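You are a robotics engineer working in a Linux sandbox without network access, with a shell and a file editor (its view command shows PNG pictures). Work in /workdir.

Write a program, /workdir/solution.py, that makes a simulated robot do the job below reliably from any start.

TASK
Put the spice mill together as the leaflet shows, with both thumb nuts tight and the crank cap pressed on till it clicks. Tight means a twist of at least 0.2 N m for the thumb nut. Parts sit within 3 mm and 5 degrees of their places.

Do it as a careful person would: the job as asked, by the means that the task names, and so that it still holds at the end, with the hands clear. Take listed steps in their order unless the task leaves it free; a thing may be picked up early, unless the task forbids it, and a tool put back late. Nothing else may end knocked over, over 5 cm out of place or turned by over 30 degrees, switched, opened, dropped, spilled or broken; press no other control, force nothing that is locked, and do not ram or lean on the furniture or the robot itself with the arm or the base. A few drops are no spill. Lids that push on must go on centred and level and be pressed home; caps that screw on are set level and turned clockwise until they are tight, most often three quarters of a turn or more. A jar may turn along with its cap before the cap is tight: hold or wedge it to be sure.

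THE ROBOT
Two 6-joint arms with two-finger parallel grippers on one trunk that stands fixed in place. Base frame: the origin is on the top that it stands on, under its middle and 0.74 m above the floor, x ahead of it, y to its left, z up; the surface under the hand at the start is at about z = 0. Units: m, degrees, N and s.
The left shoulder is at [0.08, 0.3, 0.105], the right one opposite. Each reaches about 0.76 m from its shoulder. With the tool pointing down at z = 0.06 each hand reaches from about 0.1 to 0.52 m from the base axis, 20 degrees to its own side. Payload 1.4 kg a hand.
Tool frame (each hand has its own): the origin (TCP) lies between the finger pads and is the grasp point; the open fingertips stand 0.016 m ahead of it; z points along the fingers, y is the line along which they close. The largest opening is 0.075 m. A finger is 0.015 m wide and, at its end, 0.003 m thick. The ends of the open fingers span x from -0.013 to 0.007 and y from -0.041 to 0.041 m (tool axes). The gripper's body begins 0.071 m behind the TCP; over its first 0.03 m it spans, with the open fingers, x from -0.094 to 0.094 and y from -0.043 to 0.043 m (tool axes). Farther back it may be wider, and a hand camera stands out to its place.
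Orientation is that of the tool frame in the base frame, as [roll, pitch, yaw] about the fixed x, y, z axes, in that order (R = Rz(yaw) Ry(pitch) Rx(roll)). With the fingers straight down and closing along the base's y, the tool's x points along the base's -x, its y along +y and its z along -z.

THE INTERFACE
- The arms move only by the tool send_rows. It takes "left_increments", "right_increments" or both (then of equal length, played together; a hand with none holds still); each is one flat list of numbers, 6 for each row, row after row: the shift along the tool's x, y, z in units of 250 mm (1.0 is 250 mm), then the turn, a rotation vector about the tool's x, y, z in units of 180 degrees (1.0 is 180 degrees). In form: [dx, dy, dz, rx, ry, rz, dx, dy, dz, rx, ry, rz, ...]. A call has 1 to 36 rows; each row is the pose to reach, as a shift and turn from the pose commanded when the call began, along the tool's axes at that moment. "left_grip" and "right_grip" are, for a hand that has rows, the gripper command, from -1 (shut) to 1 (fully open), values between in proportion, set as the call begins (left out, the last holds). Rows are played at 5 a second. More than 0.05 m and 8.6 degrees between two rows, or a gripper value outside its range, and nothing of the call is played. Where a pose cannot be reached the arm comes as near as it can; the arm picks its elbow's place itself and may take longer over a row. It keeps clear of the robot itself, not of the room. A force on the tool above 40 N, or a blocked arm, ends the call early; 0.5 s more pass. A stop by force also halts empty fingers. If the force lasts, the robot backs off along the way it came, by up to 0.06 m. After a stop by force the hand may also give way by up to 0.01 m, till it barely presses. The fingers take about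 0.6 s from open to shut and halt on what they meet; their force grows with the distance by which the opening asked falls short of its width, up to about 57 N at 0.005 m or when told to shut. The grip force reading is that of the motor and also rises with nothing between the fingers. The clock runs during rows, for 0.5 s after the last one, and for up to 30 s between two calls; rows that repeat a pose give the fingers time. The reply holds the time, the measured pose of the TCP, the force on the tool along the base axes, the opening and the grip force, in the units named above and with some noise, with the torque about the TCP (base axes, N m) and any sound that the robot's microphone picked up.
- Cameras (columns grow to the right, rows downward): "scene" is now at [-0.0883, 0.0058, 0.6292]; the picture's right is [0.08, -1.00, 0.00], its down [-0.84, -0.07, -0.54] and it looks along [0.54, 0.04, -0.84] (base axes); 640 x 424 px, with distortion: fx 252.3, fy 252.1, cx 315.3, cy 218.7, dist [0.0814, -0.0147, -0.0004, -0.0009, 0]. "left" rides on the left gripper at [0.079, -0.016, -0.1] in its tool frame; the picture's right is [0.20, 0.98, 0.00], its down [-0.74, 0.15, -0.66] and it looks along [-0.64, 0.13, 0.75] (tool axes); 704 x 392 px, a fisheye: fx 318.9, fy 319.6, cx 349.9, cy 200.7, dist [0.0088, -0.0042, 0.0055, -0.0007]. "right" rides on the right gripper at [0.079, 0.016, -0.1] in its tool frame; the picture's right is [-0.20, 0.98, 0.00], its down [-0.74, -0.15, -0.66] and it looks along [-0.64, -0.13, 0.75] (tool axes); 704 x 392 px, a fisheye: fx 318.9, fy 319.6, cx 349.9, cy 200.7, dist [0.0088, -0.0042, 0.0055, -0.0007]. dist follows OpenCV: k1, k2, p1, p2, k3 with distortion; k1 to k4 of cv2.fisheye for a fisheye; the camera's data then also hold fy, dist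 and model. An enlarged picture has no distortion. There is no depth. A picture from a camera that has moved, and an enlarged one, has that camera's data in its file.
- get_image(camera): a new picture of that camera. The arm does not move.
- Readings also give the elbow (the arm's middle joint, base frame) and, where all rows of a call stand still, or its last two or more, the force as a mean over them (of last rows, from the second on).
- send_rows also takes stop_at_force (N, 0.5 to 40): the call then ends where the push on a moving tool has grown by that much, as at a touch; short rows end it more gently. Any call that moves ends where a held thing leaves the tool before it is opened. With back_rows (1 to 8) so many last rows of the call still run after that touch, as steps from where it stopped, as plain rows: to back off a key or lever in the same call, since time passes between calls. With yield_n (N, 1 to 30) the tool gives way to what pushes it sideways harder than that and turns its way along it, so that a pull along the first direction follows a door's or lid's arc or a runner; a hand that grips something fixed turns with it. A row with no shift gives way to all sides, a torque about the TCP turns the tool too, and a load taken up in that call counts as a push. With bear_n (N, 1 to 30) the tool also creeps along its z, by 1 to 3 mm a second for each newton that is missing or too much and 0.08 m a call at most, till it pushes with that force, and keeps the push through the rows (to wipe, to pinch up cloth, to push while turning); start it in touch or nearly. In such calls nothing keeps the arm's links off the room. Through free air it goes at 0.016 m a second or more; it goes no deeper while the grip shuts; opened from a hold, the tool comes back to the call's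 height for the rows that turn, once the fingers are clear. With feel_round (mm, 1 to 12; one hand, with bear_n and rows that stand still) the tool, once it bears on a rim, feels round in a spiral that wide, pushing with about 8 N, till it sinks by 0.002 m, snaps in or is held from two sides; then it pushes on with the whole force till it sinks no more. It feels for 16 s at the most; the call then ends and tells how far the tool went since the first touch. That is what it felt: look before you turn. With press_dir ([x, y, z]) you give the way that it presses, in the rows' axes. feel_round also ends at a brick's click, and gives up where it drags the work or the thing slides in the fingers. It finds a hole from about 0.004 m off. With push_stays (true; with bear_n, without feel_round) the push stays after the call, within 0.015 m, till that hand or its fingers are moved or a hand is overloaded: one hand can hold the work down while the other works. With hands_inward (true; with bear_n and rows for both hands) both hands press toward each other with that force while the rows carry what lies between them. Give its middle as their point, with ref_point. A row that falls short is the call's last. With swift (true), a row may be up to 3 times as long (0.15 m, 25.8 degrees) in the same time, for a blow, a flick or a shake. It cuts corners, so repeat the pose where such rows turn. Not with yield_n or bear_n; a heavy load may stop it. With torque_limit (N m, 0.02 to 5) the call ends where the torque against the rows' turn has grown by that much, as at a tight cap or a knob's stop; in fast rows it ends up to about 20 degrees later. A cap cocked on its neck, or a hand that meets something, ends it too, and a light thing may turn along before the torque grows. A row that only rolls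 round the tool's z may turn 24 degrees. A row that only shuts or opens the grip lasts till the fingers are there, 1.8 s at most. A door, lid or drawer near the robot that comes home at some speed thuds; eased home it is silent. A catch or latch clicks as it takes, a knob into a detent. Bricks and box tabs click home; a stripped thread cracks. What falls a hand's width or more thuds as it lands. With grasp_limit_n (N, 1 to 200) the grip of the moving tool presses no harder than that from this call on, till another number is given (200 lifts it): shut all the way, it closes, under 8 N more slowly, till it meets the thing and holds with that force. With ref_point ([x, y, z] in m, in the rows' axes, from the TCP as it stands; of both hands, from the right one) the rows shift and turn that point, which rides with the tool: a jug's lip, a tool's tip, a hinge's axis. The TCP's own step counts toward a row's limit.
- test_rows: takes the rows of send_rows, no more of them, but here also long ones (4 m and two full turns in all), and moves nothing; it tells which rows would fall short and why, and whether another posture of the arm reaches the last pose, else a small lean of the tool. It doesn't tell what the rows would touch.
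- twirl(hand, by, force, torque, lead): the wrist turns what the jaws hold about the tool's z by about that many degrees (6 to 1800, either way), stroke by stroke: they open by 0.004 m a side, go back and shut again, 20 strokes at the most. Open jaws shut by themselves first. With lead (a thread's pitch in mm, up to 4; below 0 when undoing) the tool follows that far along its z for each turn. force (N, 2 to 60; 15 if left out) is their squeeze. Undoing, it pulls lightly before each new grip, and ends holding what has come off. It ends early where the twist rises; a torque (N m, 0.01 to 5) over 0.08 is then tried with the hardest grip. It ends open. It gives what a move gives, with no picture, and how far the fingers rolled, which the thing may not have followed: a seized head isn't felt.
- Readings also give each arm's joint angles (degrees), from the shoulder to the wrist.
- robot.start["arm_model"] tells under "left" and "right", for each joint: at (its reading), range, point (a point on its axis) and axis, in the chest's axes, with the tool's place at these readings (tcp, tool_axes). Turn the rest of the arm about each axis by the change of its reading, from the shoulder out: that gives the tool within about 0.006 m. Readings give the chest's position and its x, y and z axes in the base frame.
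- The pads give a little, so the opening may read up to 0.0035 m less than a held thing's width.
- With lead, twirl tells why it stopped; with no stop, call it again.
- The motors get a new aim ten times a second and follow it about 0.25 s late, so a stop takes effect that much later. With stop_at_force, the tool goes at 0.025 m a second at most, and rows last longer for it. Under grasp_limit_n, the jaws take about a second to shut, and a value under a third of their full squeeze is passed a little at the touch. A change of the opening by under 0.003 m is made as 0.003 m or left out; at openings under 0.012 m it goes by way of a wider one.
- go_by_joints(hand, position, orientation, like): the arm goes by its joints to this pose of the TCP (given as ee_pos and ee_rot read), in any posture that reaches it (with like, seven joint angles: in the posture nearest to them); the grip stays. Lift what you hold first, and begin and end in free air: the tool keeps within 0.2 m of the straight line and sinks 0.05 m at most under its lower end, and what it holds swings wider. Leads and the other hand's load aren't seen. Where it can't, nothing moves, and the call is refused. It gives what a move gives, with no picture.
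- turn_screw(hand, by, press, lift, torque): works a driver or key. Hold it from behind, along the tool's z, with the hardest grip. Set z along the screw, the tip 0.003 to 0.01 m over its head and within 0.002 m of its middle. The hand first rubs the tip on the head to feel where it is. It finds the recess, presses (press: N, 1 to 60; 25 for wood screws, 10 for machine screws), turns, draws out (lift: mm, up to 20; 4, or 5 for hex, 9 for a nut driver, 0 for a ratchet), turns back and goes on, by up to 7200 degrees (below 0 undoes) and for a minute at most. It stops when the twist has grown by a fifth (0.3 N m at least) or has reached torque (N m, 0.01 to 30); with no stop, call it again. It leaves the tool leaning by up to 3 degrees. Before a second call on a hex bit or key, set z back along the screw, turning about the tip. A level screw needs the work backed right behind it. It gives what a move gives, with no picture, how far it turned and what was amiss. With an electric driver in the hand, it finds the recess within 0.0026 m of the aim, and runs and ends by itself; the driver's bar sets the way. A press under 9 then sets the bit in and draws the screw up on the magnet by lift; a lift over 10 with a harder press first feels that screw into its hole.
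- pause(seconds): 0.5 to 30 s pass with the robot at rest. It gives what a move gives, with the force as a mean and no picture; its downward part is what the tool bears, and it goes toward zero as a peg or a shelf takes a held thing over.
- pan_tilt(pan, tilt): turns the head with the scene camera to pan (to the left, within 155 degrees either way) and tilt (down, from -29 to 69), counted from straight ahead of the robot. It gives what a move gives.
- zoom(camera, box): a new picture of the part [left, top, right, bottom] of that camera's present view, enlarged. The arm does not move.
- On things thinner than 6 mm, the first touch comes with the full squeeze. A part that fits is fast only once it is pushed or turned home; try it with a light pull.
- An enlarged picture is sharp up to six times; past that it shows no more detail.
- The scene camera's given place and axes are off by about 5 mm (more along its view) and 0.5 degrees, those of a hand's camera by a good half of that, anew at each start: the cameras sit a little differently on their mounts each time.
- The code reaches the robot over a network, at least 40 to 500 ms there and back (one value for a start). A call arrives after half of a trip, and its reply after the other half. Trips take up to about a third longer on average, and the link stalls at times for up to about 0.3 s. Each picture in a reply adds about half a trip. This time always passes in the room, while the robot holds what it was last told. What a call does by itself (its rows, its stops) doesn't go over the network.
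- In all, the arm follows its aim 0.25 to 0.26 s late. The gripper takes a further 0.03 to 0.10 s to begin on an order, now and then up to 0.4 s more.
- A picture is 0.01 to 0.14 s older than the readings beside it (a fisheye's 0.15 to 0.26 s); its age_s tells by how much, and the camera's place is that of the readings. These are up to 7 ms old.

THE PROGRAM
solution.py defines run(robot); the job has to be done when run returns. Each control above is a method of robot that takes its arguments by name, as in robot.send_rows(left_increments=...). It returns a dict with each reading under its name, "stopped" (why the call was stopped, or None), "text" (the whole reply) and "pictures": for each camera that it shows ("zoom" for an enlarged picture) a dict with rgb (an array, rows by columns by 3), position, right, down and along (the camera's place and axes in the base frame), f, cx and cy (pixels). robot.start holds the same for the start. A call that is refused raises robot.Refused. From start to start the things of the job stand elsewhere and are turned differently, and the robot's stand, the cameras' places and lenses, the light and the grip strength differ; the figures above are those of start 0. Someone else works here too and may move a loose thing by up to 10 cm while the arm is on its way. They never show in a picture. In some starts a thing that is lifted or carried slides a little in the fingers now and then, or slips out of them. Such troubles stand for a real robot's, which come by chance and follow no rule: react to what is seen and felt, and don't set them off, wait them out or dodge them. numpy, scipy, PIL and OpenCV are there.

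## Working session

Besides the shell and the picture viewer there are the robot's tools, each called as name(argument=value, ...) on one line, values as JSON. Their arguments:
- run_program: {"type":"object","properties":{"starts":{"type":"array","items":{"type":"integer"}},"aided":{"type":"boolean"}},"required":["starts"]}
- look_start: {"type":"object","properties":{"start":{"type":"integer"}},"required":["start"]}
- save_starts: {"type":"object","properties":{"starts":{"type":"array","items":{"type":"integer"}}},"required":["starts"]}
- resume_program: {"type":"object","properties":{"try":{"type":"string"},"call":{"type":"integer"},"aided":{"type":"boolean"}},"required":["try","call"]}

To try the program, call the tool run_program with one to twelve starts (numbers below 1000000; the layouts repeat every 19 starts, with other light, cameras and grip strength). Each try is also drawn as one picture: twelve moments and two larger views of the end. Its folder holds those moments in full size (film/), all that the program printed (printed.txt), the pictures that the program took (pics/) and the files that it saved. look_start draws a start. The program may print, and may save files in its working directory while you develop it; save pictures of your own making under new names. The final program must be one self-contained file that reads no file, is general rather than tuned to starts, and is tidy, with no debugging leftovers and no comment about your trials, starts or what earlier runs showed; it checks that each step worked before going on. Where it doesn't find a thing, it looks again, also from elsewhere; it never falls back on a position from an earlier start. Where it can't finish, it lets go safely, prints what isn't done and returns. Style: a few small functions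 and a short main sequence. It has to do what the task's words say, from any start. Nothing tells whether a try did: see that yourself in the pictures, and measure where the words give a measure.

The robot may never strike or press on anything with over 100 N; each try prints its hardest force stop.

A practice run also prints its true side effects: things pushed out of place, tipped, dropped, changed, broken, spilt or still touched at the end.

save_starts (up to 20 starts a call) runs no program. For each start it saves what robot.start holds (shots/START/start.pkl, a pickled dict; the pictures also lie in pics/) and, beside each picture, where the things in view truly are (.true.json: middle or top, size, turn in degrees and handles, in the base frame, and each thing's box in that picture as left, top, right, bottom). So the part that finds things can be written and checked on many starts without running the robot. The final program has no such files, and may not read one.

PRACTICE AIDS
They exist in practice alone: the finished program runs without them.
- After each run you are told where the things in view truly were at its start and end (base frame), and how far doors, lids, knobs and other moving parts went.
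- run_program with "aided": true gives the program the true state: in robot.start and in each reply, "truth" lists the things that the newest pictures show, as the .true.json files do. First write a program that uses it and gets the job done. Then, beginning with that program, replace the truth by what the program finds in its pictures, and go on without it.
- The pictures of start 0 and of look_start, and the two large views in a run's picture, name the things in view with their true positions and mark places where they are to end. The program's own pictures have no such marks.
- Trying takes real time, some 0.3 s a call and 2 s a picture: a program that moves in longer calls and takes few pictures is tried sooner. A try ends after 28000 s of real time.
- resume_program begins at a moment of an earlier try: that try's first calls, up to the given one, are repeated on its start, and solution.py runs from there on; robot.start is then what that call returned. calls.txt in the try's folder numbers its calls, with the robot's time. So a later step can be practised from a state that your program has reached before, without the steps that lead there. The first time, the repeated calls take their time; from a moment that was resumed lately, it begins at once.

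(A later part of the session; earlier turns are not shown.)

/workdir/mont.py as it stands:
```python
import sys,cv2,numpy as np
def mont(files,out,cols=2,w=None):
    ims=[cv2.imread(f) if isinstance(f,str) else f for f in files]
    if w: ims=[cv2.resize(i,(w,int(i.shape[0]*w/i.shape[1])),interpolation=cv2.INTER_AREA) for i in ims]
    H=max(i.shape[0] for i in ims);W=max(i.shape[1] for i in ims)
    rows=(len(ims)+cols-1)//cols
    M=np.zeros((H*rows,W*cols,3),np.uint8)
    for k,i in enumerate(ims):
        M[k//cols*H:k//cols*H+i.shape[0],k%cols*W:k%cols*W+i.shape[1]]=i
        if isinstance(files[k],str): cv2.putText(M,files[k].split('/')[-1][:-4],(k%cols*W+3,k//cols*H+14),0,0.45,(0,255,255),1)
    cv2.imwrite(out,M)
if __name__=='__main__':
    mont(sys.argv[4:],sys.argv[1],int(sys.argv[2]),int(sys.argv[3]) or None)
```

```bash
cd /workdir; tail -n +42 $(ls -d runs/* | tail -1)/log.txt | cut -c1-220
```

```text
   crank [184.86 -97.53  -0.  ] -44 [12.4  -1.19 -0.    0.    0.   -0.04]
   crank cap [262.63 254.02  -0.  ] -1 [   7.63   -6.98   -0.      0.      0.   -131.71]
CHECKPOINT wake 49 t 93.2
  check block shown 0.95 share 0.70
  check drawer shown 1.00 share 0.79
  check ring burr shown 1.00 share 0.78
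  check hopper shown 1.00 share 0.77
  check thumb nut shown 1.00 share 0.69
  check thumb nut shown 1.00 share 0.74
  check crank shown 1.00 share 0.80
  check crank cap shown 0.99 share 0.97
plan drawer -1.6 left 8 0 
relay 6.4 left 0 [0.16 0.08] -149.99999999999997
  spot drawer 0.68 [-1.09  5.01 -2.39  0.89  0.42 -1.72] #27
  spot drawer 0.67 [ 1.59 -1.03  0.16 -0.51 -0.25  0.07] #28
  hold drawer 64.1 0.63 [ 0.48  0.12 -0.82  0.22  0.11 -0.  ] #29
  hold drawer 64.1 0.74 [ 0.27  0.02 -0.38  0.23  0.02  0.17] #30
plan drawer 7.3 left 0 180 
  spot drawer 0.72 [-1.62 -0.19 -0.6   0.39  0.67 -0.47] #31
  spot drawer 0.69 [ 0.61 -1.12  0.42 -0.38 -0.37 -0.15] #32
  hold drawer 64.1 0.66 [ 0.34  0.01 -0.7   0.46 -0.11  0.11] #33
route margin -5.53770512342453
  hold drawer 64.1 0.62 [ 0.17 -0.01  0.03  0.01  0.26  0.05] #34
  sight 0.66 [ 0.52 -0.51  0.4  -0.06 -0.06 -0.23] #35
  align [13.08 -1.69 -4.31 -0.69  2.39 -0.53]
  sight 0.71 [-0.74  1.18  1.09 -0.04 -0.36  0.5 ] #36
  align [ 0.74 -2.35 -2.01  0.19  0.29 -1.19]
  sight 0.74 [-1.09 -0.02 -0.42 -0.03 -0.34  0.52] #37
  align [-0.86  1.05  0.69  0.34 -0.27 -0.14]
  sight 0.72 [-0.58 -0.23 -0.84  0.02 -0.41  0.57] #38
  align [-1.47  0.11  0.99  0.28 -0.19 -0.65]
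  hold drawer 64.1 0.61 [-0.1   0.08  0.09 -0.02  0.05 -0.06] #39
  sight 0.71 [-0.44 -0.08 -0.69  0.03 -0.43  0.57] #40
  align [-1.45 -0.01 -5.3   0.31 -0.11 -0.71]
   advance 12.3 [-15.27  -0.55   1.22  -0.2    0.13  -0.33] [-4.6  5.7 -0.4]
   advance 8.3 [-7.54  0.37  1.12 -0.1   0.09 -0.13] [-1.5  3.9 -2. ]
   advance 0.5 [-0.66 -0.65  1.03 -0.1   0.06  0.17] [-2.9  5.9 -0.7]
   advance 26.7 [-26.37  -0.83   0.53  -0.13  -0.    -0.08] [-2.2  2.3 -0.3]
   advance 12.4 [-12.83   1.12  -0.23  -0.03   0.11  -0.29] [-2.6  3.7 -1.8]
   advance 0.0 [-0.15 -0.29 -0.65  0.18  0.16  0.11] [-2.1  5.  -1.1]
  sight 0.72 [-0.8  -2.51 -0.61 -0.87 -0.19 -0.13] #41
  poke -40 [-40.48  -0.54   0.57  -0.09  -0.14  -0.01] [-2.1 -2.8 -0.3]
  poke -20 [-20.25  -0.76   0.64  -0.17   0.13  -0.02] [-1.1 -3.3 -1.3]
  poke 0 [-13.21  -0.84   1.12  -0.12   2.8    1.17] [-6.3 -3.1  2.8]
  poke 12 [-2.8  -0.78  1.33 -0.    3.69  1.52] [-6.8 -2.1  1.9]
  poke -30 [-31.15  -0.84   0.57   0.04   0.01   0.14] [2.1 3.9 0.7]
  sight 0.71 [ 0.76 -2.8  -0.18 -0.92  0.35 -0.33] #42
  spot drawer 0.93 [-0.86 -0.3   0.89 -0.    0.5  -0.23] #43
  confirm drawer True [-0.69 -0.44  0.57 -0.    0.5  -0.23]
CHECKPOINT 0 113 t 243.3
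  check block shown 0.95 share 0.70
  check ring burr shown 1.00 share 0.79
  check hopper shown 1.00 share 0.76
  check thumb nut shown 1.00 share 0.69
  check thumb nut shown 1.00 share 0.74
  check crank shown 1.00 share 0.80
  check crank cap shown 0.99 share 0.97
plan ring burr 6.3 right 16 0 
  spot ring burr 0.69 [1.05 4.95 9.19 1.06 0.81 0.07] #44
  spot ring burr 0.63 [-2.98  0.62 -0.32  0.11 -0.11  0.22] #45
  hold ring burr 43.5 0.68 [-0.59 -0.09 -0.08 -0.11  0.08 -0.14] #46
  hold ring burr 43.5 0.68 [ 0.15  0.05 -0.24 -0.04 -0.06 -0.03] #47
  sight 0.77 [ 0.39  0.8  -1.22 -0.38  0.11  0.3 ] #48
  align [ 4.32  3.67 -2.78  2.33 -1.4  -0.06]
  sight 0.82 [-0.6   1.35 -1.85 -0.38 -0.32  0.05] #49
  align [ 0.46  0.99  1.86 -0.11  0.26 -0.03]
  sight 0.82 [-0.48  1.71 -1.48 -0.66 -0.19 -0.17] #50
  align [-0.16  1.13  0.66  0.18  0.47 -0.4 ]
  sight 0.82 [-0.42  1.46 -1.2  -0.54 -0.31 -0.11] #51
  align [-0.56  1.56  0.76  0.25  0.65 -0.81]
   advance 10.6 [-0.47  1.14  8.93 -0.14  0.02 -0.05] [0.4 0.5 0.9]
   advance 2.9 [-0.16  0.81  3.07  0.05 -0.04 -0.04] [1.5 2.9 0.3]
   advance 0.0 [-0.26  1.01  1.17  0.05 -0.04 -0.04] [1.  1.7 4.3]
  sight 0.75 [-0.26  1.83 -1.55 -0.29  0.05  0.29] #52
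  spot ring burr 0.68 [ 0.27 -0.66  0.24  0.34  0.33  0.28] #53
  confirm ring burr True [ 0.35 -0.74  0.23  0.34  0.33  0.28]
CHECKPOINT 1 154 t 315.6
  check block shown 0.95 share 0.71
  check hopper shown 1.00 share 0.76
  check thumb nut shown 1.00 share 0.69
  check thumb nut shown 1.00 share 0.74
  check crank shown 1.00 share 0.81
  check crank cap shown 0.99 share 0.97
plan spindle 7.1 left 24 -75 
  spot spindle 0.74 [ 3.28  5.1  -2.13  0.05  0.06  1.02] #54
  spot spindle 0.72 [-0.36 -0.66 -0.13 -0.11  0.43  0.28] #55
  hold spindle 11.0 0.72 [-0.76  0.03  0.48 -0.02  0.54  0.05] #56
  hold spindle 11.3 0.70 [ 0.2  -0.07 -0.18  0.01 -0.26  0.05] #57
  sight 0.89 [-1.89 -3.96 -0.32  0.6   0.13 -0.29] #58
  align [ 4.15  5.52 -6.86 -0.52 -0.61  0.87]
  sight 0.91 [-0.93 -2.47 -1.1   0.9  -0.11  0.27] #59
  align [-1.71 -2.3   2.2  -0.74  0.82 -9.97]
   advance 17.9 [-2.89  0.68 13.98  0.49  0.62 -0.02] [ 4.7 -5.3  1.9]
   advance 8.0 [-3.37  0.64  4.9   0.54  0.72 -0.13] [ 3.8 -5.1  1.4]
   advance 0.0 [-2.9   1.11 -2.15  0.26  0.44 -0.03] [ 4.3 -4.6  0.9]
  hold spindle 11.3 0.59 [ 0.4   0.41 -0.28  0.36 -0.06 -0.13] #60
  sight 0.81 [ 0.77 -0.29 -1.    0.53  0.11  0.07] #61
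  align [ 1.68 -2.76  1.27  0.47 -0.89  0.27]
  sight 0.90 [-0.22 -1.16 -0.83  0.65 -0.07  0.17] #62
  align [  1.09   1.25  -0.15   0.96   2.25 -21.26]
  sight 0.90 [ 0.21 -0.95 -0.51  0.76 -0.19  0.19] #63
  align [ -0.04  -0.08   0.     0.31   1.11 -15.4 ]
  sight 0.87 [ 0.14 -1.31 -1.03  0.68 -0.24  0.29] #64
  align [ 0.04  0.51 -0.01 -0.2   1.07 -8.52]
   advance 6.2 [-1.27  0.13  5.51  0.19  0.17 -0.07] [ 0.3 -2.1  1.3]
   advance 0.0 [-0.49 -0.45  0.85  0.05  0.04 -0.07] [ 3.  -4.5  1.9]
  sight 0.85 [ 1.54 -0.32 -1.    0.53  0.11 -0.11] #65
  spot spindle 0.66 [-0.26  0.95  0.43 -0.6  -0.03  0.49] #66
  confirm spindle True [-0.29  1.57  0.43 -0.6  -0.03  0.49]
CHECKPOINT 2 220 t 430.8
  check block shown 1.00 share 0.77
  check hopper shown 1.00 share 0.76
  check thumb nut shown 1.00 share 0.69
  check thumb nut shown 1.00 share 0.74
  check crank shown 1.00 share 0.81
  check crank cap shown 0.99 share 0.97
plan hopper 2.2 right 24 -90 
  spot hopper 0.82 [-0.27 -4.67 -2.26 -0.04  0.55  0.09] #67
  spot hopper 0.84 [ 0.9   0.42  0.03 -0.1  -0.14 -0.06] #68
  hold hopper 20.3 0.84 [-0.22 -0.06 -0.44 -0.    0.13  0.07] #69
  hold hopper 20.3 0.84 [-0.09 -0.    0.07  0.01  0.04  0.03] #70
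  sight 0.84 [-3.48  4.69 -0.57 -0.32 -0.41  0.24] #71
  align [  4.02   1.02 -43.83   2.1   -0.39   0.41]
  sight 0.81 [-1.12  2.71 -0.92 -0.45 -0.13 -0.17] #72
  align [-3.43  3.4   0.03  0.66  0.45  0.54]
  sight 0.81 [-1.17  2.75 -0.71 -0.48 -0.18 -0.13] #73
  align [-0.19  0.2  -0.04 -0.16 -0.41  0.  ]
   advance 25.0 [-1.1  -2.98 21.66 -0.81  0.64 -0.25] [3.9 4.1 1.8]
   advance 15.7 [-0.35 -1.79 11.64 -0.6   0.42 -0.19] [3.6 3.9 1.9]
   advance 5.6 [-1.12 -2.27  1.07 -0.6   0.42 -0.19] [4.7 2.3 0.4]
  hold hopper 20.3 0.85 [ 0.09 -0.02 -0.12 -0.02  0.05  0.03] #74
  sight 0.82 [-0.81  1.99 -0.64 -0.49 -0.22 -0.07] #75
  align [ 0.86  4.08 -0.38  0.55 -0.4   0.1 ]
  sight 0.84 [-0.8   1.34 -0.54 -0.57 -0.27  0.17] #76
  align [-0.13  1.74  0.03  0.19  0.38 -0.23]
  sight 0.82 [-1.25  1.73 -0.25 -0.46 -0.17  0.05] #77
  align [-0.52  0.44 -0.15 -0.09  0.34  0.42]
   advance 19.2 [-0.98  0.41 14.99 -0.46  0.23  0.28] [-0.6 -0.1 -0.6]
   advance 9.0 [-0.91 -0.21  6.1  -0.44  0.24  0.2 ] [3.2 3.2 0.3]
   advance 0.1 [-0.76 -0.16  2.98  0.12 -0.33  0.2 ] [2.3 4.2 2.7]
   advance 0.0 [-0.78  0.84  1.93  0.04 -0.13  0.28] [-4.5 -3.9  0.8]
   shake [-1.01  0.57  1.94  0.02 -0.14  0.26] [-1.9 -0.2  1.4]
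   advance 0.0 [ 0.17  0.49  1.96  0.11 -0.2   0.28] [-1.5 -1.9  5.3]
   shake [-0.34 -0.31  1.62 -0.11 -0.14  0.21] [-0.2  0.5  7.2]
  sight 0.83 [-0.7   2.35 -0.95 -0.4  -0.02  0.07] #78
  spot hopper 0.83 [-0.31 -0.33  0.5   0.17  0.09  0.23] #79
  confirm hopper True [-0.26 -0.43  0.5   0.17  0.09  0.23]
CHECKPOINT 3 268 t 522.8
  check block shown 1.00 share 0.78
  check thumb nut shown 1.00 share 0.69
  check thumb nut shown 1.00 share 0.75
  check crank shown 1.00 share 0.81
  check crank cap shown 0.99 share 0.97
plan thumb nut 8.0 right 8 -15 
  spot thumb nut 0.70 [-4.31 -5.94 -1.03  0.33  0.53 -0.85] #80
  spot thumb nut 0.69 [ 0.47 -1.84 -0.31 -0.5  -0.18  0.02] #81
  hold thumb nut 25.5 0.75 [-0.39  0.14 -0.2   0.42  0.17  0.  ] #82
  hold thumb nut 25.5 0.72 [-0.05 -0.02  0.12 -0.11 -0.01  0.03] #83
  sight 0.77 [-1.76  3.93 -0.77  0.17 -0.34 -0.  ] #84
  align [-1.01 -6.57 -8.61  0.19 -0.08  0.51]
  sight 0.80 [ 0.32  1.67 -1.03 -0.04 -0.47 -0.33] #85
  align [-2.36  3.18  1.61  1.12  0.21  7.96]
  sight 0.84 [-0.81  2.3  -0.76  0.08 -0.47 -0.52] #86
  align [ 0.75  0.47 -1.11 -0.89 -0.05 -6.01]
  sight 0.83 [-0.48  1.98 -1.11  0.02 -0.36 -0.41] #87
  align [-1.08  1.64  0.13  0.43  0.19  2.5 ]
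   advance 6.1 [-0.68  0.69  4.73 -0.06  0.29  0.15] [3.5 2.9 1. ]
   advance 0.0 [-0.87  0.16 -0.75 -0.    0.1   0.24] [5.6 3.7 1.8]
[(-101.9, 'left', 16, 315, 15), (-101.9, 'left', 24, 330, 30), (-100.6, 'left', 24, 300, 45), (-100.5, 'left', 32, 315, 60), (-111.5, 'left', 0, 315, 75), (-110.7, 'left', 0, 315, 90), (6.5, 'right', 24, 75, 15), (6.2, '
  sight 0.83 [-1.89  4.01 -0.77  0.14 -0.38  0.06] #88
  spot thumb nut 0.69 [-1.66  0.45  0.96  0.01 -0.01  0.  ] #89
  stroke 0 [0.01 0.24 0.09] 24.9 [-1.66  0.45  7.96] [-1.79  2.72  0.16  0.58  0.17  0.46]
  stroke 1 [ 0.23 -0.08  0.04] 25.499999999999996 [-1.66  0.45  7.96] [-2.71  3.12  0.25  0.51  0.24  0.55]
  stroke 2 [ 0.19 -0.12  0.09] 25.499999999999996 [-1.66  0.45  7.96] [-1.79  2.53 -0.68  0.17  0.31  0.4 ]
  spot thumb nut 0.70 [-0.28 -0.67 -1.05  0.01 -0.01 -0.  ] #90
  stroke 3 [0.04 0.04 0.08] 24.9 [-1.94 -0.22  6.91] [-2.12  3.31  0.13  0.38 -0.03  0.35]
  stroke 4 [ 0.04 -0.03  0.08] 25.499999999999996 [-1.94 -0.22  6.91] [-2.63  3.89 -0.49  0.65  0.26  0.36]
  stroke 5 [ 0.17 -0.12  0.07] 25.8 [-1.94 -0.22  6.91] [-2.73  4.39 -0.84  0.57  0.61  0.53]
  spot thumb nut 0.70 [-0.1  -0.13 -1.09  0.01 -0.01 -0.  ] #91
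  stroke 6 [ 0.09 -0.02  0.11] 24.9 [-2.04 -0.35  5.82] [-2.73  4.23  0.54  0.72  0.06  0.39]
  stroke 7 [ 0.24 -0.07  0.09] 25.499999999999996 [-2.04 -0.35  5.82] [-3.14  4.61 -0.65  0.76  0.69  0.75]
  stroke 8 [0.05 0.04 0.09] 25.8 [-2.04 -0.35  5.82] [-3.14  4.61 -0.48  0.91  0.27  0.7 ]
  spot thumb nut 0.71 [ 0.09  0.38 -0.85  0.01 -0.01 -0.  ] #92
  stroke 9 [0.14 0.12 0.09] 24.9 [-1.95  0.03  4.97] [-2.53  4.05  0.48  0.69  0.06  0.79]
  stroke 10 [ 0.23 -0.08  0.07] 25.8 [-1.95  0.03  4.97] [-3.13  4.14  0.57  0.83  0.21  0.69]
  stroke 11 [-0.08  0.12  0.11] 25.8 [-1.95  0.03  4.97] [-2.73  4.45  0.57  0.76  0.13  0.79]
  spot thumb nut 0.69 [-0.55 -0.02 -1.49  0.01 -0.   -0.  ] #93
  stroke 12 [-0.2   0.16  0.11] 24.9 [-2.51  0.01  3.48] [-1.56  3.27  0.36  0.54  0.06  0.67]
  stroke 13 [ 0.15 -0.09  0.09] 25.8 [-2.51  0.01  3.48] [-2.68  4.27  0.47  0.75  0.14  0.69]
  stroke 14 [-0.05  0.12  0.08] 25.8 [-2.51  0.01  3.48] [-2.68  4.35 -1.71  0.69  0.63  0.35]
  spot thumb nut 0.66 [ 0.39 -0.1  -0.3   0.01 -0.01 -0.  ] #94
  stroke 15 [ 0.17 -0.1   0.05] 24.9 [-2.11 -0.09  3.18] [-1.74  3.06 -1.08  0.46  0.28  0.35]
  stroke 16 [-0.04  0.06  0.1 ] 25.8 [-2.11 -0.09  3.18] [-3.08  4.57 -0.66  0.73  0.28  0.88]
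  stroke 17 [ 0.15 -0.1   0.08] 25.499999999999996 [-2.11 -0.09  3.18] [-2.98  4.77 -0.9   0.74  0.57  0.56]
  spot thumb nut 0.69 [-0.03  0.26 -1.46  0.01  0.    0.  ] #95
   STOP 407 stopped in row 18 (right hand): the held thing left the tool; the commanded pose is now the measured one
  stroke 18 [-0.03  0.    0.01] 0.0 [-2.14  0.17  1.72] [-15.38  15.18   7.98   3.47   2.43   3.26]
   tighten 2 [ 0.06 -0.03  0.06] 138.0 [-0.01 -0.15 -0.35  0.29  0.08  1.24]
   tighten 3 [ 0.01 -0.02  0.  ] 136.2 [ 0.08 -0.3  -0.07  0.1   0.1   1.23]
   tighten 4 [ 0.   -0.02  0.06] 133.5 [ 0.01 -0.44  0.1   0.09  0.03  1.26]
   tighten 5 [ 0.04 -0.02  0.02] 129.8 [-0.09 -0.33 -0.1   0.39  0.09  1.17]
   tighten 6 [ 0.06 -0.01  0.01] 125.0 [ 0.12 -0.31 -0.09  0.45  0.21  1.28]
   tighten 7 [ 0.03 -0.04  0.04] 119.4 [-0.09 -0.37 -0.    0.43  0.12  1.28]
   tighten 8 [0.05 0.   0.04] 112.3 [ 0.04 -0.4   0.08  0.45  0.2   0.91]
   tighten 9 [ 0.09 -0.03  0.07] 104.3 [ 0.09 -0.4   0.01  0.57  0.28  1.06]
   tighten 10 [0.03 0.01 0.04] 97.2 [-0.06 -0.41  0.07  0.62  0.23  1.09]
   tighten 11 [0.01 0.   0.06] 97.1 [ 0.08 -0.41  0.03  0.7   0.24  1.05]
   STOP 423 stopped in row 6 (right hand): the torque grew by the amount asked; the commanded pose is now the measured one
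  stroke 19 [ 0.03 -0.1  -0.03] 25.2 [-2.14  0.17  1.72] [ -0.89  -4.21  -1.26  -0.05   0.09 110.5 ]
   tighten 2 [-0.13 -0.09  0.08] -113.6 [ 0.02 -0.2  -0.21 -0.07  0.2   1.9 ]
   tighten 3 [-0.08 -0.1   0.16] -113.5 [-0.15 -0.32 -0.12 -0.2   0.16  2.92]
   tighten 4 [-0.12  0.    0.2 ] -113.5 [-0.09 -0.15 -0.33 -0.12  0.32  3.88]
   tighten 5 [0.   0.08 0.31] -113.6 [-0.18 -0.19 -0.25 -0.21  0.43  4.61]
   tighten 6 [0.11 0.18 0.41] -114.0 [-0.15 -0.09 -0.42 -0.13  0.55  5.4 ]
   tighten 7 [0.22 0.28 0.52] -114.6 [-0.23 -0.07 -0.46 -0.15  0.56  6.11]
  sight 0.84 [-0.09  2.17 -1.13  0.03 -0.43 -0.35] #96
  spot thumb nut 0.69 [-0.1  -0.47  0.78  0.77  0.32 -0.55] #97
  confirm thumb nut True [-0.05 -0.59  0.77  0.77  0.32 -0.55]
CHECKPOINT 4 435 t 977.6
  check block shown 1.00 share 0.78
  check thumb nut shown 1.00 share 0.75
  check crank shown 1.00 share 0.82
  check crank cap shown 0.99 share 0.97
plan thumb nut 8.0 right 8 105 
  spot thumb nut 0.70 [ 3.35  0.23  6.15  0.59  0.81 -0.43] #98
  spot thumb nut 0.73 [-2.85  1.72 -1.1   0.3  -0.3  -0.  ] #99
  hold thumb nut 24.9 0.75 [-2.9   0.06  0.3   0.3  -0.27  0.01] #100
  hold thumb nut 24.9 0.73 [ 0.1   0.01 -0.15  0.01  0.14  0.07] #101
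  sight 0.82 [ 0.44  0.4  -2.25 -0.61 -0.65 -0.43] #102
  align [ 0.38  4.04 -5.21  2.04 -0.13  0.05]
  sight 0.81 [-0.22  0.69 -2.4  -0.57 -0.34 -0.3 ] #103
  align [ 0.25  0.5   1.31 -0.02 -0.04  0.36]
  sight 0.81 [ 0.02  1.14 -2.44 -0.58 -0.35 -0.35] #104
  align [-0.02  0.31  1.14 -0.01  0.05  0.67]
   advance 4.9 [ 0.27  1.25  1.83 -0.08 -0.03  0.02] [1. 2. 0.]
   advance 0.0 [ 0.6   1.03  0.48  0.12 -0.19  0.03] [4.  5.9 3.6]
[(6.5, 'left', 16, 315, 15), (8.0, 'left', 16, 315, 30), (9.5, 'left', 24, 315, 45), (11.0, 'left', 24, 315, 60), (12.5, 'left', 24, 315, 75), (11.5, 'left', 16, 315, 90), (6.5, 'right', 24, 15, 15), (6.4, 'right', 16, 1
  sight 0.81 [ 0.45 -1.91  0.04  0.46 -0.08  0.29] #105
  spot thumb nut 0.71 [ 0.69 -1.87  1.1  -0.   -0.01  0.  ] #106
  stroke 0 [0.2  0.21 0.1 ] 24.9 [ 0.69 -1.87  8.1 ] [-0.69  2.66 -1.23  0.46  0.36  1.32]
  stroke 1 [0.13 0.18 0.1 ] 24.9 [ 0.69 -1.87  8.1 ] [-0.69  2.17 -1.59  0.47  0.55  0.74]
  stroke 2 [0.1  0.16 0.11] 24.9 [ 0.69 -1.87  8.1 ] [-0.78  2.28 -0.12  0.04  0.37  0.39]
  spot thumb nut 0.74 [-1.19  0.22 -1.22  0.01  0.01  0.  ] #107
  stroke 3 [0.15 0.14 0.11] 24.9 [-0.51 -1.65  6.87] [ 1.    3.33 -0.65  0.72 -0.03  0.31]
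< truncated lines 246-271 >
...5 556 t 1347.1
  check block shown 1.00 share 0.77
  check crank shown 1.00 share 0.81
  check crank cap shown 0.99 share 0.97
plan crank 3.5 right 24 165 
  spot crank 0.81 [-1.55 -0.66  0.12  0.45  0.29  0.28] #114
  spot crank 0.81 [ 0.44  0.21 -0.12 -0.05  0.03  0.  ] #115
  hold crank 18.6 0.78 [-2.19 -0.56  0.01 -1.96 -2.15 -4.12] #116
  sight 0.76 [-0.29  0.81 -1.07  0.28  0.2   0.26] #117
  hex [0.32 0.33 0.39 0.56 0.57 0.57 0.57 0.34 0.33 0.33] [ 0.63 -1.7  -0.4   0.    0.   -1.96] #118
  hold crank 18.6 0.77 [ 0.05  0.01 -0.03 -0.25 -0.12 -0.24] #119
  sight 0.80 [-1.03  3.08 -0.38 -0.74  0.1   0.14] #120
  align [ 0.13  0.59 -3.13  1.11 -0.35 -0.01]
  sight 0.82 [-0.96  3.49 -0.2  -0.61  0.1   0.18] #121
  align [-0.58  1.05 -0.26  1.57 -0.27 -0.68]
  sight 0.81 [-0.66  3.02  0.08 -0.7   0.02  0.09] #122
  align [-1.06  1.92 -0.32  0.92 -0.99 -0.21]
  sight 0.84 [ 0.32  2.4  -0.43 -0.76  0.08  0.09] #123
  align [-1.72  2.   -0.3   0.92 -0.81 -1.84]
   advance 17.8 [-0.27 -1.55 21.44  0.22  0.09 -0.24] [3.9 1.9 3.2]
   shake [-0.28 -1.95 20.71  0.05  0.28 -0.29] [1.  0.7 2.7]
   advance 14.7 [ 0.04  0.72 21.05  1.05 -0.71 -0.06] [4.1 2.7 5.2]
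   shake [-0.59  0.84 20.28  0.95 -0.45 -0.17] [-0.1 -0.2  3.9]
  hold crank 18.6 0.79 [ 0.12 -0.06  0.02 -0.28 -0.44 -0.63] #124
  sight 0.81 [-0.31  2.34  0.17 -0.49  0.09 -0.12] #125
  align [ 1.79  3.54 -2.92 -1.86  0.53 -0.33]
  sight 0.80 [-1.58  3.2  -0.19 -0.54  0.09  0.35] #126
  align [ 0.23  0.85  0.57 -1.06  1.21 -2.09]
  sight 0.83 [-0.43  2.26 -0.25 -0.67 -0.06  0.09] #127
  align [-2.    2.16  0.15 -0.86  1.37  0.57]
  sight 0.83 [-0.96  2.2  -0.1  -0.73 -0.17  0.19] #128
  align [-0.94  1.15 -0.1  -1.22  1.08  0.36]
   advance 16.1 [-0.54  0.51 16.83 -0.11  0.24  0.04] [-4.3 -2.4 -5.1]
   advance 10.8 [-0.04  0.61 11.37  0.22 -0.03 -0.  ] [2.8 4.3 3.3]
   advance 5.4 [-0.31  1.32  5.11  0.1   0.22  0.07] [2.1 3.5 2.7]
   advance 0.0 [-0.35  1.38  1.91  0.53 -0.16 -0.  ] [3.3 3.9 2.9]
   advance 0.0 [-0.1   1.01  1.48  0.43  0.01 -0.07] [-2.3 -0.2 -2. ]
   shake [-1.19  1.84  1.31  0.56  0.28  0.01] [-0.7  0.5  3.4]
   advance 0.0 [ 0.05  0.85  1.61  0.44 -0.09  0.01] [-1.4 -1.9  0.7]
   shake [-0.21 -0.21  0.89  0.3   0.17  0.01] [0.8 2.  7.8]
  sight 0.83 [-0.8   3.69 -0.32 -0.74  0.03  0.16] #129
  spot crank 0.75 [-0.9   0.83  1.1   5.35 -0.2  -1.06] #130
  confirm crank True [-1.62 -0.54 -2.26  5.35 -0.2  -1.06]
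Fitting the crank: the crank is not on its seat.
  check block shown 1.00 share 0.77
  check crank cap shown 0.99 share 0.97
plan crank 3.8 left 32 15 
  spot crank 0.88 [ 0.24  1.56 -1.28  0.24  0.81 -0.41] #131
  spot crank 0.91 [-0.31  0.06  0.2   0.05  0.05  0.06] #132
  hold crank 17.1 0.66 [ 0.77 -0.18 -0.31 -0.56 -3.59  1.06] #133
  sight 0.98 [-1.   -0.9  -0.75 -0.04 -0.74  0.13] #134
  hex [0.48 0.57 0.57 0.58 0.58 0.38 0.38 0.38 0.34 0.34] [ -0.66   0.98  -0.07   0.    -0.   -15.38] #135
  hold crank 17.1 0.71 [-0.17 -0.05  0.38 -0.76 -0.42 -1.  ] #136
  sight 0.99 [ 0.37  0.4   0.68 -0.32 -0.19  0.16] #137
  align [  1.75   6.96 -11.61   2.21  -0.02   0.46]
  sight 0.98 [ 1.    0.76  0.43  0.   -0.32  0.34] #138
  align [-0.68 -0.61  1.62 -0.81  0.38  0.46]
  sight 0.98 [ 0.86  0.58 -0.03  0.06 -0.24  0.33] #139
  align [-0.25 -0.32  1.63 -0.73  0.33  0.52]
  sight 0.98 [ 0.04  0.26 -0.28 -0.06 -0.04  0.32] #140
  align [ 1.58  1.1   1.23 -0.49  0.04  0.78]
   advance 16.0 [-2.74 -0.99 17.54  0.06  0.12 -0.44] [ 4.7 -4.6  2.7]
   advance 11.5 [-1.77 -1.23 10.97  0.09  0.11 -0.36] [ 4.8 -3.6  2.8]
   advance 5.0 [-0.79 -0.54  9.75 -0.34 -0.33 -0.15] [ 4.2 -3.6  4.3]
   shake [-1.06 -0.24  8.92 -0.04 -0.2  -0.1 ] [1.  0.4 2.6]
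   advance 2.9 [ 0.45 -0.48  9.15 -0.66 -0.64  0.01] [ 4.2 -2.4  6.2]
   shake [ 0.32 -0.11  8.64 -0.43 -0.56  0.08] [-1.5  1.3  4.9]
  hold crank 17.1 0.72 [ 0.01 -0.03 -0.08  0.03  0.2  -0.49] #141
  sight 0.98 [ 0.18  0.82  0.29 -0.12 -0.18  0.31] #142
  align [ 0.04 -1.1   2.02  0.12  0.23 -0.48]
  sight 0.98 [ 0.19  0.59  0.05 -0.11 -0.1   0.14] #143
  align [-0.36  0.03  1.55  0.4   0.81  1.07]
  sight 0.97 [ 0.51  0.72 -0.31 -0.   -0.22  0.16] #144
  align [-0.7  -0.58  1.49  0.19  0.91  0.6 ]
  sight 0.98 [ 0.19  0.66 -0.17 -0.04 -0.12  0.19] #145
  align [-0.03 -0.28  1.16  0.19  0.71  0.16]
   advance 15.8 [-1.19 -0.25 15.75  0.1   0.15 -0.18] [0.  0.7 2. ]
   advance 9.8 [-1.62 -0.78 10.77 -0.16 -0.05 -0.27] [ 3.5 -3.4  1.8]
   advance 4.8 [-0.72 -0.84  9.21 -0.42 -0.43 -0.18] [ 3.1 -1.5  4.8]
   shake [-0.99 -0.24  9.1  -0.2  -0.31  0.06] [-1.5  0.7  2.1]
   advance 3.1 [ 1.   -0.26  9.09 -0.33 -0.38  0.19] [ 1.2 -0.8  6. ]
   shake [ 0.56  0.46  8.57  0.   -0.38  0.41] [-0.1  0.9  4.2]
  hold crank 17.1 0.73 [-0.02  0.03 -0.03  0.18  0.11 -0.18] #146
  sight 0.98 [ 0.36  0.92  0.01 -0.11 -0.2   0.27] #147
  align [-0.35  0.36 -0.37  0.15  0.36 -0.59]
   advance 17.4 [-1.47  0.19 20.75 -0.13 -0.17 -0.13] [ 1.6 -1.1  2.2]
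   shake [-1.94  2.04 18.65  0.46 -0.   -0.  ] [-1.7  0.8 -1.5]
   advance 12.6 [-0.02 -0.9  13.56 -0.14 -0.48 -0.08] [ 5.  -3.8  2.8]
   advance 7.6 [ 1.24 -2.51  9.47 -0.4  -0.59 -0.12] [ 2.6 -2.5  4.1]
   advance 3.5 [ 2.11 -2.69  9.66 -0.7  -0.91 -0.17] [ 3.9 -3.6  6.4]
   shake [ 1.79 -2.04  8.67 -0.34 -0.88 -0.02] [ 0.8 -0.8  4.7]
  hold crank 17.1 0.73 [-0.    0.05 -0.03  0.14  0.09 -0.11] #148
  sight 0.98 [ 0.35  0.78  0.07 -0.08 -0.15  0.27] #149
  align [-0.17 -1.82  0.66  0.15  0.5  -0.01]
  sight 0.98 [ 0.4   1.07 -0.4   0.02 -0.25  0.21] #150
  align [-0.65 -0.74  0.08  0.44  0.6  -0.13]
  sight 0.98 [ 0.38  0.8  -0.2  -0.04 -0.17  0.21] #151
  align [-0.06 -0.11 -0.55  0.55  0.47 -0.34]
   advance 17.5 [-1.19 -0.06 16.79  0.13  0.07 -0.16] [-0.4  0.7  0.3]
   advance 10.8 [-0.99 -0.07 11.12  0.19  0.04 -0.16] [ 4.4 -4.3  3.5]
   advance 5.1 [-0.53 -0.01 10.1  -0.27 -0.43 -0.12] [ 4.6 -3.3  5.3]
   shake [-1.15  1.29  9.    0.12 -0.3   0.07] [ 1.1 -0.2  3.6]
   advance 3.0 [ 1.33 -0.58  9.04 -0.64 -1.06  0.26] [ 4.6 -2.5  7.1]
   shake [ 1.31  0.38  8.76 -0.37 -0.93  0.29] [ 0.6 -1.4  5.9]
  hold crank 17.1 0.73 [-0.02  0.02  0.01  0.05  0.09 -0.09] #152
  sight 0.98 [ 0.1   0.96 -0.1  -0.17 -0.15  0.28] #153
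  align [-1.64 -0.27  0.43  0.19  0.72 -0.41]
  sight 0.98 [ 0.29  0.58 -0.23 -0.06 -0.18  0.1 ] #154
  align [-0.35  0.03 -0.17  0.23  0.08 -1.69]
   advance 17.2 [-0.25 -0.85 20.04 -0.3  -0.05  0.16] [1.  0.5 2.6]
   advance 14.0 [-1.13 -0.32 14.86 -0.03  0.18  0.06] [ 3.1 -2.5  1.8]
   advance 8.9 [-0.66 -1.08 11.56 -0.03  0.09  0.  ] [ 3.5 -3.7  3.3]
   advance 5.6 [-0.63 -0.5  10.8  -0.53 -0.36  0.03] [ 3.8 -3.1  2.3]
   shake [-0.57  0.8   9.41  0.1  -0.46  0.18] [0.2 0.6 1.6]
   advance 3.4 [ 0.72 -1.41  9.23 -0.1  -0.67  0.08] [ 3.1 -1.3  7.1]
   shake [ 0.98 -0.49  8.53  0.1  -0.56  0.39] [-1.4  2.7  1.3]
  hold crank 17.1 0.73 [-0.02  0.01  0.01  0.02  0.06 -0.05] #155
  sight 0.98 [ 0.47  0.64  0.15 -0.12 -0.19  0.26] #156
  align [ 0.36  0.28  0.28 -0.14  0.43 -0.58]
   advance 16.7 [-1.58 -3.6  20.9  -0.59 -0.3  -0.21] [ 2.1 -1.5  3.4]
   shake [-1.63 -3.05 20.72 -0.5  -0.2  -0.12] [-0.9  0.6  1.3]
   advance 14.7 [ 0.46 -0.73 20.46 -0.6  -0.38 -0.02] [ 1.3 -0.3  5.8]
   shake [ 0.03  0.03 20.51 -0.41 -0.19  0.28] [-1.4  2.3  3.2]
  hold crank 17.1 0.72 [-0.01  0.01 -0.01  0.06  0.1  -0.09] #157
  sight 0.98 [ 0.42  0.82  0.08 -0.12 -0.21  0.27] #158
  align [ 1.02  4.45  1.01  0.31 -0.01 -0.33]
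  sight 0.98 [ 0.14  0.75 -0.18 -0.01 -0.13  0.21] #159
  align [-0.01 -0.27  1.49 -0.46  0.49  1.29]
  sight 0.98 [ 0.32  0.79 -0.24  0.01 -0.16  0.2 ] #160
  align [-0.69 -0.36  1.25 -0.54  0.93  1.68]
  sight 0.98 [ 0.46  0.56 -0.25 -0.01 -0.17  0.24] #161
  align [-0.39 -0.32  0.74 -0.61  0.77  1.  ]
   advance 16.3 [-1.27 -1.99 16.68  0.02 -0.13 -0.47] [ 4.8 -4.3  2.9]
   advance 10.7 [-0.79 -2.27 10.75 -0.05 -0.15 -0.3 ] [ 4.7 -4.5  3.2]
   advance 4.7 [-0.16 -2.    9.59 -0.55 -0.6  -0.27] [ 3.6 -4.   3. ]
   shake [-0.31 -1.61  8.92 -0.29 -0.36  0.12] [-1.5  1.3  1.5]
   advance 2.9 [ 0.36 -0.75  8.82 -0.42 -0.52  0.09] [1.  1.  7.2]
   shake [ 0.34  0.53  8.51 -0.19 -0.45  0.26] [-0.7  0.5  3.7]
  hold crank 17.1 0.73 [-0.04  0.02  0.02  0.05  0.12 -0.1 ] #162
  sight 0.98 [ 0.54  0.97 -0.08 -0.12 -0.23  0.3 ] #163
  align [ 0.33 -3.01  0.32  0.27  0.4  -0.38]
  sight 0.97 [ 0.46  0.86 -0.23 -0.02 -0.21  0.18] #164
  align [-1.72 -1.34 -0.09  0.61  1.11  0.42]
  sight 0.98 [ 0.51  0.79 -0.02 -0.06 -0.21  0.21] #165
  align [-0.23 -0.3  -0.52  0.82  0.57 -0.11]
   advance 17.5 [-0.31 -0.03 18.73 -0.11 -0.04  0.17] [-2.9  3.6 -0.2]
   advance 12.7 [-0.79  1.16 11.5   0.15  0.25  0.22] [ 5.7 -1.9  4.3]
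   advance 5.5 [-0.42  1.12 10.01 -0.01 -0.18  0.13] [ 4.4 -2.   5.8]
   shake [-0.59  1.96  9.21  0.38 -0.13  0.21] [0.  0.3 1.1]
   advance 3.2 [ 0.36 -0.59  9.84 -0.38 -0.71  0.2 ] [ 4.4 -2.8  4.5]
   shake [ 0.5   0.59  8.92  0.08 -0.56  0.64] [ 0.2 -0.5  3.4]
Fitting the crank: the crank does not go in.
  hold crank 17.1 0.74 [ 0.06  0.04  0.01  0.11 -0.38  0.07] #166
  check block shown 1.00 share 0.78
  check crank shown 1.00 share 0.45
  check crank cap shown 0.99 share 0.97
  patch [ 0.05 -0.55] 1300 None #167
  patch [0.03 0.52] 427 None #168
  patch [0.16 0.01] 330 crank #169
plan crank 3.7 left 24 15 
  spot crank 0.90 [-1.    1.65  0.58 -0.52  0.6   0.43] #170
  spot crank 0.86 [-1.99 -0.92  0.03 -0.04 -0.02 -0.41] #171
  hold crank 17.1 0.69 [ 0.39 -0.15 -0.93 -0.81 -1.23  0.41] #172
  sight 0.98 [ 0.68 -0.66 -0.03 -0.04 -0.26  0.15] #173
  hex [0.63 0.65 0.65 0.65 0.39 0.45 0.45 0.45 0.4  0.39] [  0.37   0.32  -0.3   -0.     0.   -17.83] #174
  hold crank 17.1 0.70 [-0.07 -0.09 -0.1  -0.17  0.76  0.27] #175
  sight 0.94 [-0.71 -2.39 -0.87  0.77 -0.57  0.54] #176
  align [ 1.62  0.51 -1.35 -1.98 -0.73 -0.08]
  sight 0.97 [-0.11 -0.67 -1.05  0.12 -0.28  0.28] #177
  align [-0.91 -1.59 -1.63 -1.3  -0.63 -2.02]
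  sight 0.93 [-1.14 -0.04 -1.26 -0.28 -0.33  0.23] #178
  align [ 1.01 -1.13  0.05 -0.75 -1.04 -2.12]
  sight 0.92 [-1.13  0.31 -1.11 -0.34 -0.36  0.23] #179
  align [-0.01 -0.46 -0.87 -0.65 -0.57 -1.82]
   advance 17.9 [-1.34  0.13 16.    0.46  0.43  0.08] [ 4.3 -5.2  3.7]
   advance 10.0 [-1.48  1.18  8.83  0.43  0.37  0.08] [ 4.2 -4.8  3.1]
   advance 2.8 [-1.63  1.01  8.5  -0.34 -0.33  0.07] [ 2.8 -4.1  4.9]
   shake [-2.49  1.16  8.35 -0.33 -0.14  0.27] [ 1.4 -1.8  4.2]
   advance 2.3 [ 0.26 -0.47  8.08 -0.32 -0.3   0.17] [ 1.2 -3.4  7.9]
   shake [-0.35  0.27  7.43 -0.25 -0.19  0.31] [-0.6  0.9  3.8]
  hold crank 17.1 0.70 [-0.02  0.04 -0.02  0.21  0.14  0.14] #180
  sight 0.89 [-0.72 -2.32 -1.05  0.71 -0.8   0.86] #181
  align [ 3.02 -0.35 -2.31 -0.6   0.47 -0.81]
  sight 0.92 [-0.56 -1.64 -0.53  0.87 -0.53  0.54] #182
  align [-0.82 -0.45 -0.66 -0.8   0.37  0.78]
  sight 0.88 [-0.86 -1.96 -1.15  0.77 -0.75  0.76] #183
  align [-0.35  0.42 -0.31 -0.29  0.3  -0.58]
   advance 17.3 [-1.47 -2.51 15.49 -0.23  0.13 -0.08] [ 3.5 -4.6  3.7]
   advance 9.5 [-1.51 -1.45  9.09 -0.19  0.17 -0.08] [ 3.5 -5.2  3.6]
   advance 3.1 [-0.97 -1.32  8.64 -1.02 -0.45  0.07] [ 2.6 -4.5  4.9]
   shake [-1.89 -1.38  8.2  -0.92 -0.29  0.01] [ 1.1 -0.5  2.9]
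   advance 2.2 [ 0.44 -0.08  8.2  -0.67 -0.56  0.11] [-2.1  2.5  2.2]
   shake [ 0.24  0.67  7.77 -0.5  -0.46  0.25] [-0.2  1.1  5.7]
  hold crank 17.1 0.77 [ 0.01  0.1  -0.12  0.69  0.32  1.63] #184
  sight 0.91 [-0.69 -1.76 -0.38  0.59 -0.4   0.46] #185
  align [ 0.91  1.18 -1.75  0.63 -0.15  1.79]
  sight 0.93 [ 0.19 -1.05 -0.71  0.47 -0.24  0.29] #186
  align [-0.6  -0.78  1.42  0.4  -0.49 -0.78]
  sight 0.94 [-0.02 -1.2  -0.77  0.48 -0.24  0.33] #187
  align [ 0.77  0.28  1.36  0.64 -0.8  -0.41]
  sight 0.96 [ 0.35 -0.8  -1.1   0.2  -0.23  0.27] #188
  align [ 0.24 -0.27  1.38  0.98 -0.74 -0.95]
   advance 15.9 [ 0.31 -0.48 15.44 -0.05 -0.16 -0.02] [ 1.3 -1.6  3. ]
   advance 9.4 [ 0.26 -0.39  8.98 -0.03 -0.17 -0.02] [ 3.7 -5.8  3.6]
   advance 3.0 [ 0.35 -0.91  8.63 -0.21 -0.29 -0.06] [ 2.1 -3.4  4.6]
   shake [-0.39 -0.71  8.46 -0.21 -0.06  0.24] [-0.8  1.4  1.8]
   advance 2.5 [ 0.72 -0.21  8.78 -0.57 -0.43  0.19] [ 2.9 -3.7  6.4]
   shake [-0.45  0.66  7.17 -0.27  0.06  0.69] [-0.3 -0.4  3.6]
  hold crank 17.1 0.76 [-0.11  0.08  0.13  0.24 -0.02 -0.04] #189
  sight 0.96 [ 0.25 -0.49 -0.51  0.16 -0.23  0.46] #190
  align [ 3.5  -1.67 -1.29  0.5  -0.24 -0.84]
  sight 0.95 [ 0.86  0.25 -1.31  0.01 -0.32  0.39] #191
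  align [ 0.1  -0.86  1.32  0.46  0.25 -0.14]
  sight 0.97 [-0.13 -0.7  -1.    0.12 -0.35  0.3 ] #192
  align [ 1.48  0.62  0.9   0.86 -0.01 -1.49]
  sight 0.96 [ 0.93  0.54 -1.51 -0.24 -0.31  0.23] #193
  align [-0.76 -1.34  0.77  0.77  0.47 -0.64]
   advance 16.7 [ 0.79  0.32 17.53 -0.15 -0.09  0.07] [-2.5  4.3 -2.8]
   advance 11.5 [-0.55  1.28  8.27  0.32  0.3   0.05] [ 3.9 -4.3  4.9]
   advance 2.3 [-0.72  1.16  7.75 -0.26 -0.33  0.08] [ 4.4 -4.5  5.1]
   shake [-1.82  2.53  5.8   0.03  0.25  0.31] [ 1.2 -1.8  1.7]
   advance 0.0 [ 1.26 -0.73  1.05 -0.34 -0.4  -0.13] [ 3.9 -5.5  3.2]
  sight 0.96 [-0.88 -2.86 -0.33  0.6  -0.51  0.32] #194
  spot crank 0.30 [-1.58  0.44 -4.77  0.2  -0.67 -1.58] #195
  confirm crank False [0. 0. 0. 0. 0. 0.]
Fitting the crank: the crank is not on its seat.
  check block shown 1.00 share 0.78
  check crank cap shown 0.99 share 0.96
plan crank 4.9 right 24 165 
  spot crank 0.37 [-21.55  -4.16  -6.7    0.3    0.67   7.04] #196
Fitting the crank: the crank is not where it was.
  check block shown 1.00 share 0.78
  check crank cap shown 0.99 share 0.97
  patch [ 0.05 -0.55] 1206 None #197
  patch [0.03 0.53] 332 None #198
  patch [ 0.45 -0.12] 147 None #199
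  patch [ 0.11 -0.22] 103 None #200
  patch [0.1  0.22] 66 None #201
  patch [ 0.42 -0.04] 75 None #202
  patch [0.06 0.  ] 43 None #203
  patch [0.41 0.5 ] 1557 None #204
  patch [0.16 0.42] 21 None #205
  patch [0.06 0.02] 65 None #206
  patch [0.37 0.07] 69 None #207
  patch [0.3  0.28] 19 None #208
   NOTE 1009 send_rows right hand out of reach, approached as far as the arm can: row 30 (row 30: the arm would meet the other arm; short by 0.008 m and 1.0 degrees) {'right hand out of reach, approached as far as the ar
Fitting the crank: the right arm was stopped on its way: right hand out of reach, approached as far as the arm can.
  check block shown 1.00 share 0.77
  check crank cap shown 0.99 share 0.96
  patch [ 0.06 -0.55] 1380 None #209
  patch [0.03 0.53] 369 None #210
  patch [ 0.11 -0.22] 103 None #211
  patch [0.1  0.22] 66 None #212
  patch [ 0.42 -0.03] 109 None #213
  patch [0.06 0.  ] 40 None #214
  patch [0.4  0.48] 1281 None #215
  patch [0.06 0.02] 61 None #216
  patch [0.38 0.07] 114 None #217
  patch [0.3  0.28] 25 None #218
   NOTE 1036 send_rows right hand out of reach, approached as far as the arm can: row 30 (row 30: the arm would meet the other arm; short by 0.012 m and 1.0 degrees) {'right hand out of reach, approached as far as the ar
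Fitting the crank: the right arm was stopped on its way: right hand out of reach, approached as far as the arm can.
```

```bash
cd /workdir/runs/035_start3 && rm -f ../../tmp/a.png; python3 ../../mont.py ../../tmp/a.png 4 392 d115* d116* d118* d130* d131* d133* d135* d174* d184* d193* d194* d195*; grep -n -A28 "spot thumb nut 0.74 \[-1.19" log.txt | cut -c1-170 | tail -27
```

```text
286-  stroke 4 [0.18 0.19 0.12] 24.9 [-0.51 -1.65  6.87] [ 0.17  2.41 -0.59  0.54 -0.13  0.69]
287-  stroke 5 [0.21 0.3  0.11] 24.9 [-0.51 -1.65  6.87] [ 0.42  2.45 -1.52 -0.2  -0.04  0.39]
288-  spot thumb nut 0.73 [ 0.12  0.12 -1.68  0.01  0.    0.  ] #108
289-  stroke 6 [0.14 0.24 0.09] 24.9 [-0.38 -1.54  5.2 ] [-0.47  1.38  0.4   0.35 -0.25  0.36]
290-  stroke 7 [0.2  0.27 0.1 ] 24.9 [-0.38 -1.54  5.2 ] [-0.14  2.5  -1.19  0.39 -0.16  0.72]
291-  stroke 8 [0.17 0.25 0.08] 24.9 [-0.38 -1.54  5.2 ] [-0.24  2.4  -1.31  0.4  -0.17  0.32]
292-  spot thumb nut 0.81 [-0.02 -0.17 -1.12  0.01  0.01  0.  ] #109
293-  stroke 9 [0.15 0.19 0.1 ] 24.9 [-0.41 -1.71  4.08] [-0.55  1.66 -0.37  0.66  0.09  0.07]
294-  stroke 10 [0.18 0.21 0.1 ] 24.9 [-0.41 -1.71  4.08] [-0.32  2.38 -0.93  0.39  0.02  0.04]
295-  stroke 11 [0.2  0.23 0.1 ] 24.9 [-0.41 -1.71  4.08] [-0.53  2.07 -0.82  0.39  0.03  0.24]
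296-  spot thumb nut 0.79 [ 0.01  0.03 -1.16  0.02  0.01  0.  ] #110
297-  stroke 12 [0.15 0.24 0.1 ] 24.9 [-0.39 -1.68  2.93] [-0.85  1.16  0.7   0.21  0.31 -0.24]
298-  stroke 13 [0.18 0.22 0.12] 24.9 [-0.39 -1.68  2.93] [-1.18  1.12 -0.87  0.46 -0.02  0.34]
299-  stroke 14 [0.03 0.03 0.12] 24.9 [-0.39 -1.68  2.93] [-0.22  2.46 -1.08  0.34  0.14  0.1 ]
300-  spot thumb nut 0.75 [-0.16  0.05 -0.84  0.01 -0.   -0.  ] #111
301-   STOP 545 stopped in row 9 (left hand): the torque grew by the amount asked; the commanded pose is now the measured one
302-  stroke 15 [ 0.07 -0.09 -0.23] 24.9 [-0.56 -1.63  2.09] [-10.14  -3.34   0.76  -0.62   0.37 109.6 ]
303-   tighten 2 [ 0.32 -0.01  0.1 ] 170.3 [ 0.21 -0.86  0.49 -0.98 -1.35 -2.9 ]
304-   tighten 3 [-0.05 -0.03  0.19] 170.3 [ 0.11 -0.91  0.54 -1.19 -1.67 -3.8 ]
305-   tighten 4 [0.12 0.02 0.32] 170.1 [ 0.07 -1.11  0.82 -1.59 -1.92 -4.7 ]
306-   tighten 5 [-0.15  0.04  0.42] 169.6 [-0.11 -1.13  0.86 -1.72 -2.28 -5.53]
307-   tighten 6 [-0.13  0.06  0.47] 168.3 [-0.06 -1.41  1.2  -2.07 -2.41 -5.72]
308-  sight 0.79 [ 0.   -1.54 -1.37  0.69 -0.6   0.43] #112
309-  spot thumb nut 0.75 [ 0.12 -0.06  1.22  0.08 -0.47 -0.26] #113
310-  confirm thumb nut True [ 0.04 -0.07  1.22  0.08 -0.47 -0.26]
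311-CHECKPOINT 5 556 t 1347.1
312-  check block shown 1.00 share 0.77
```

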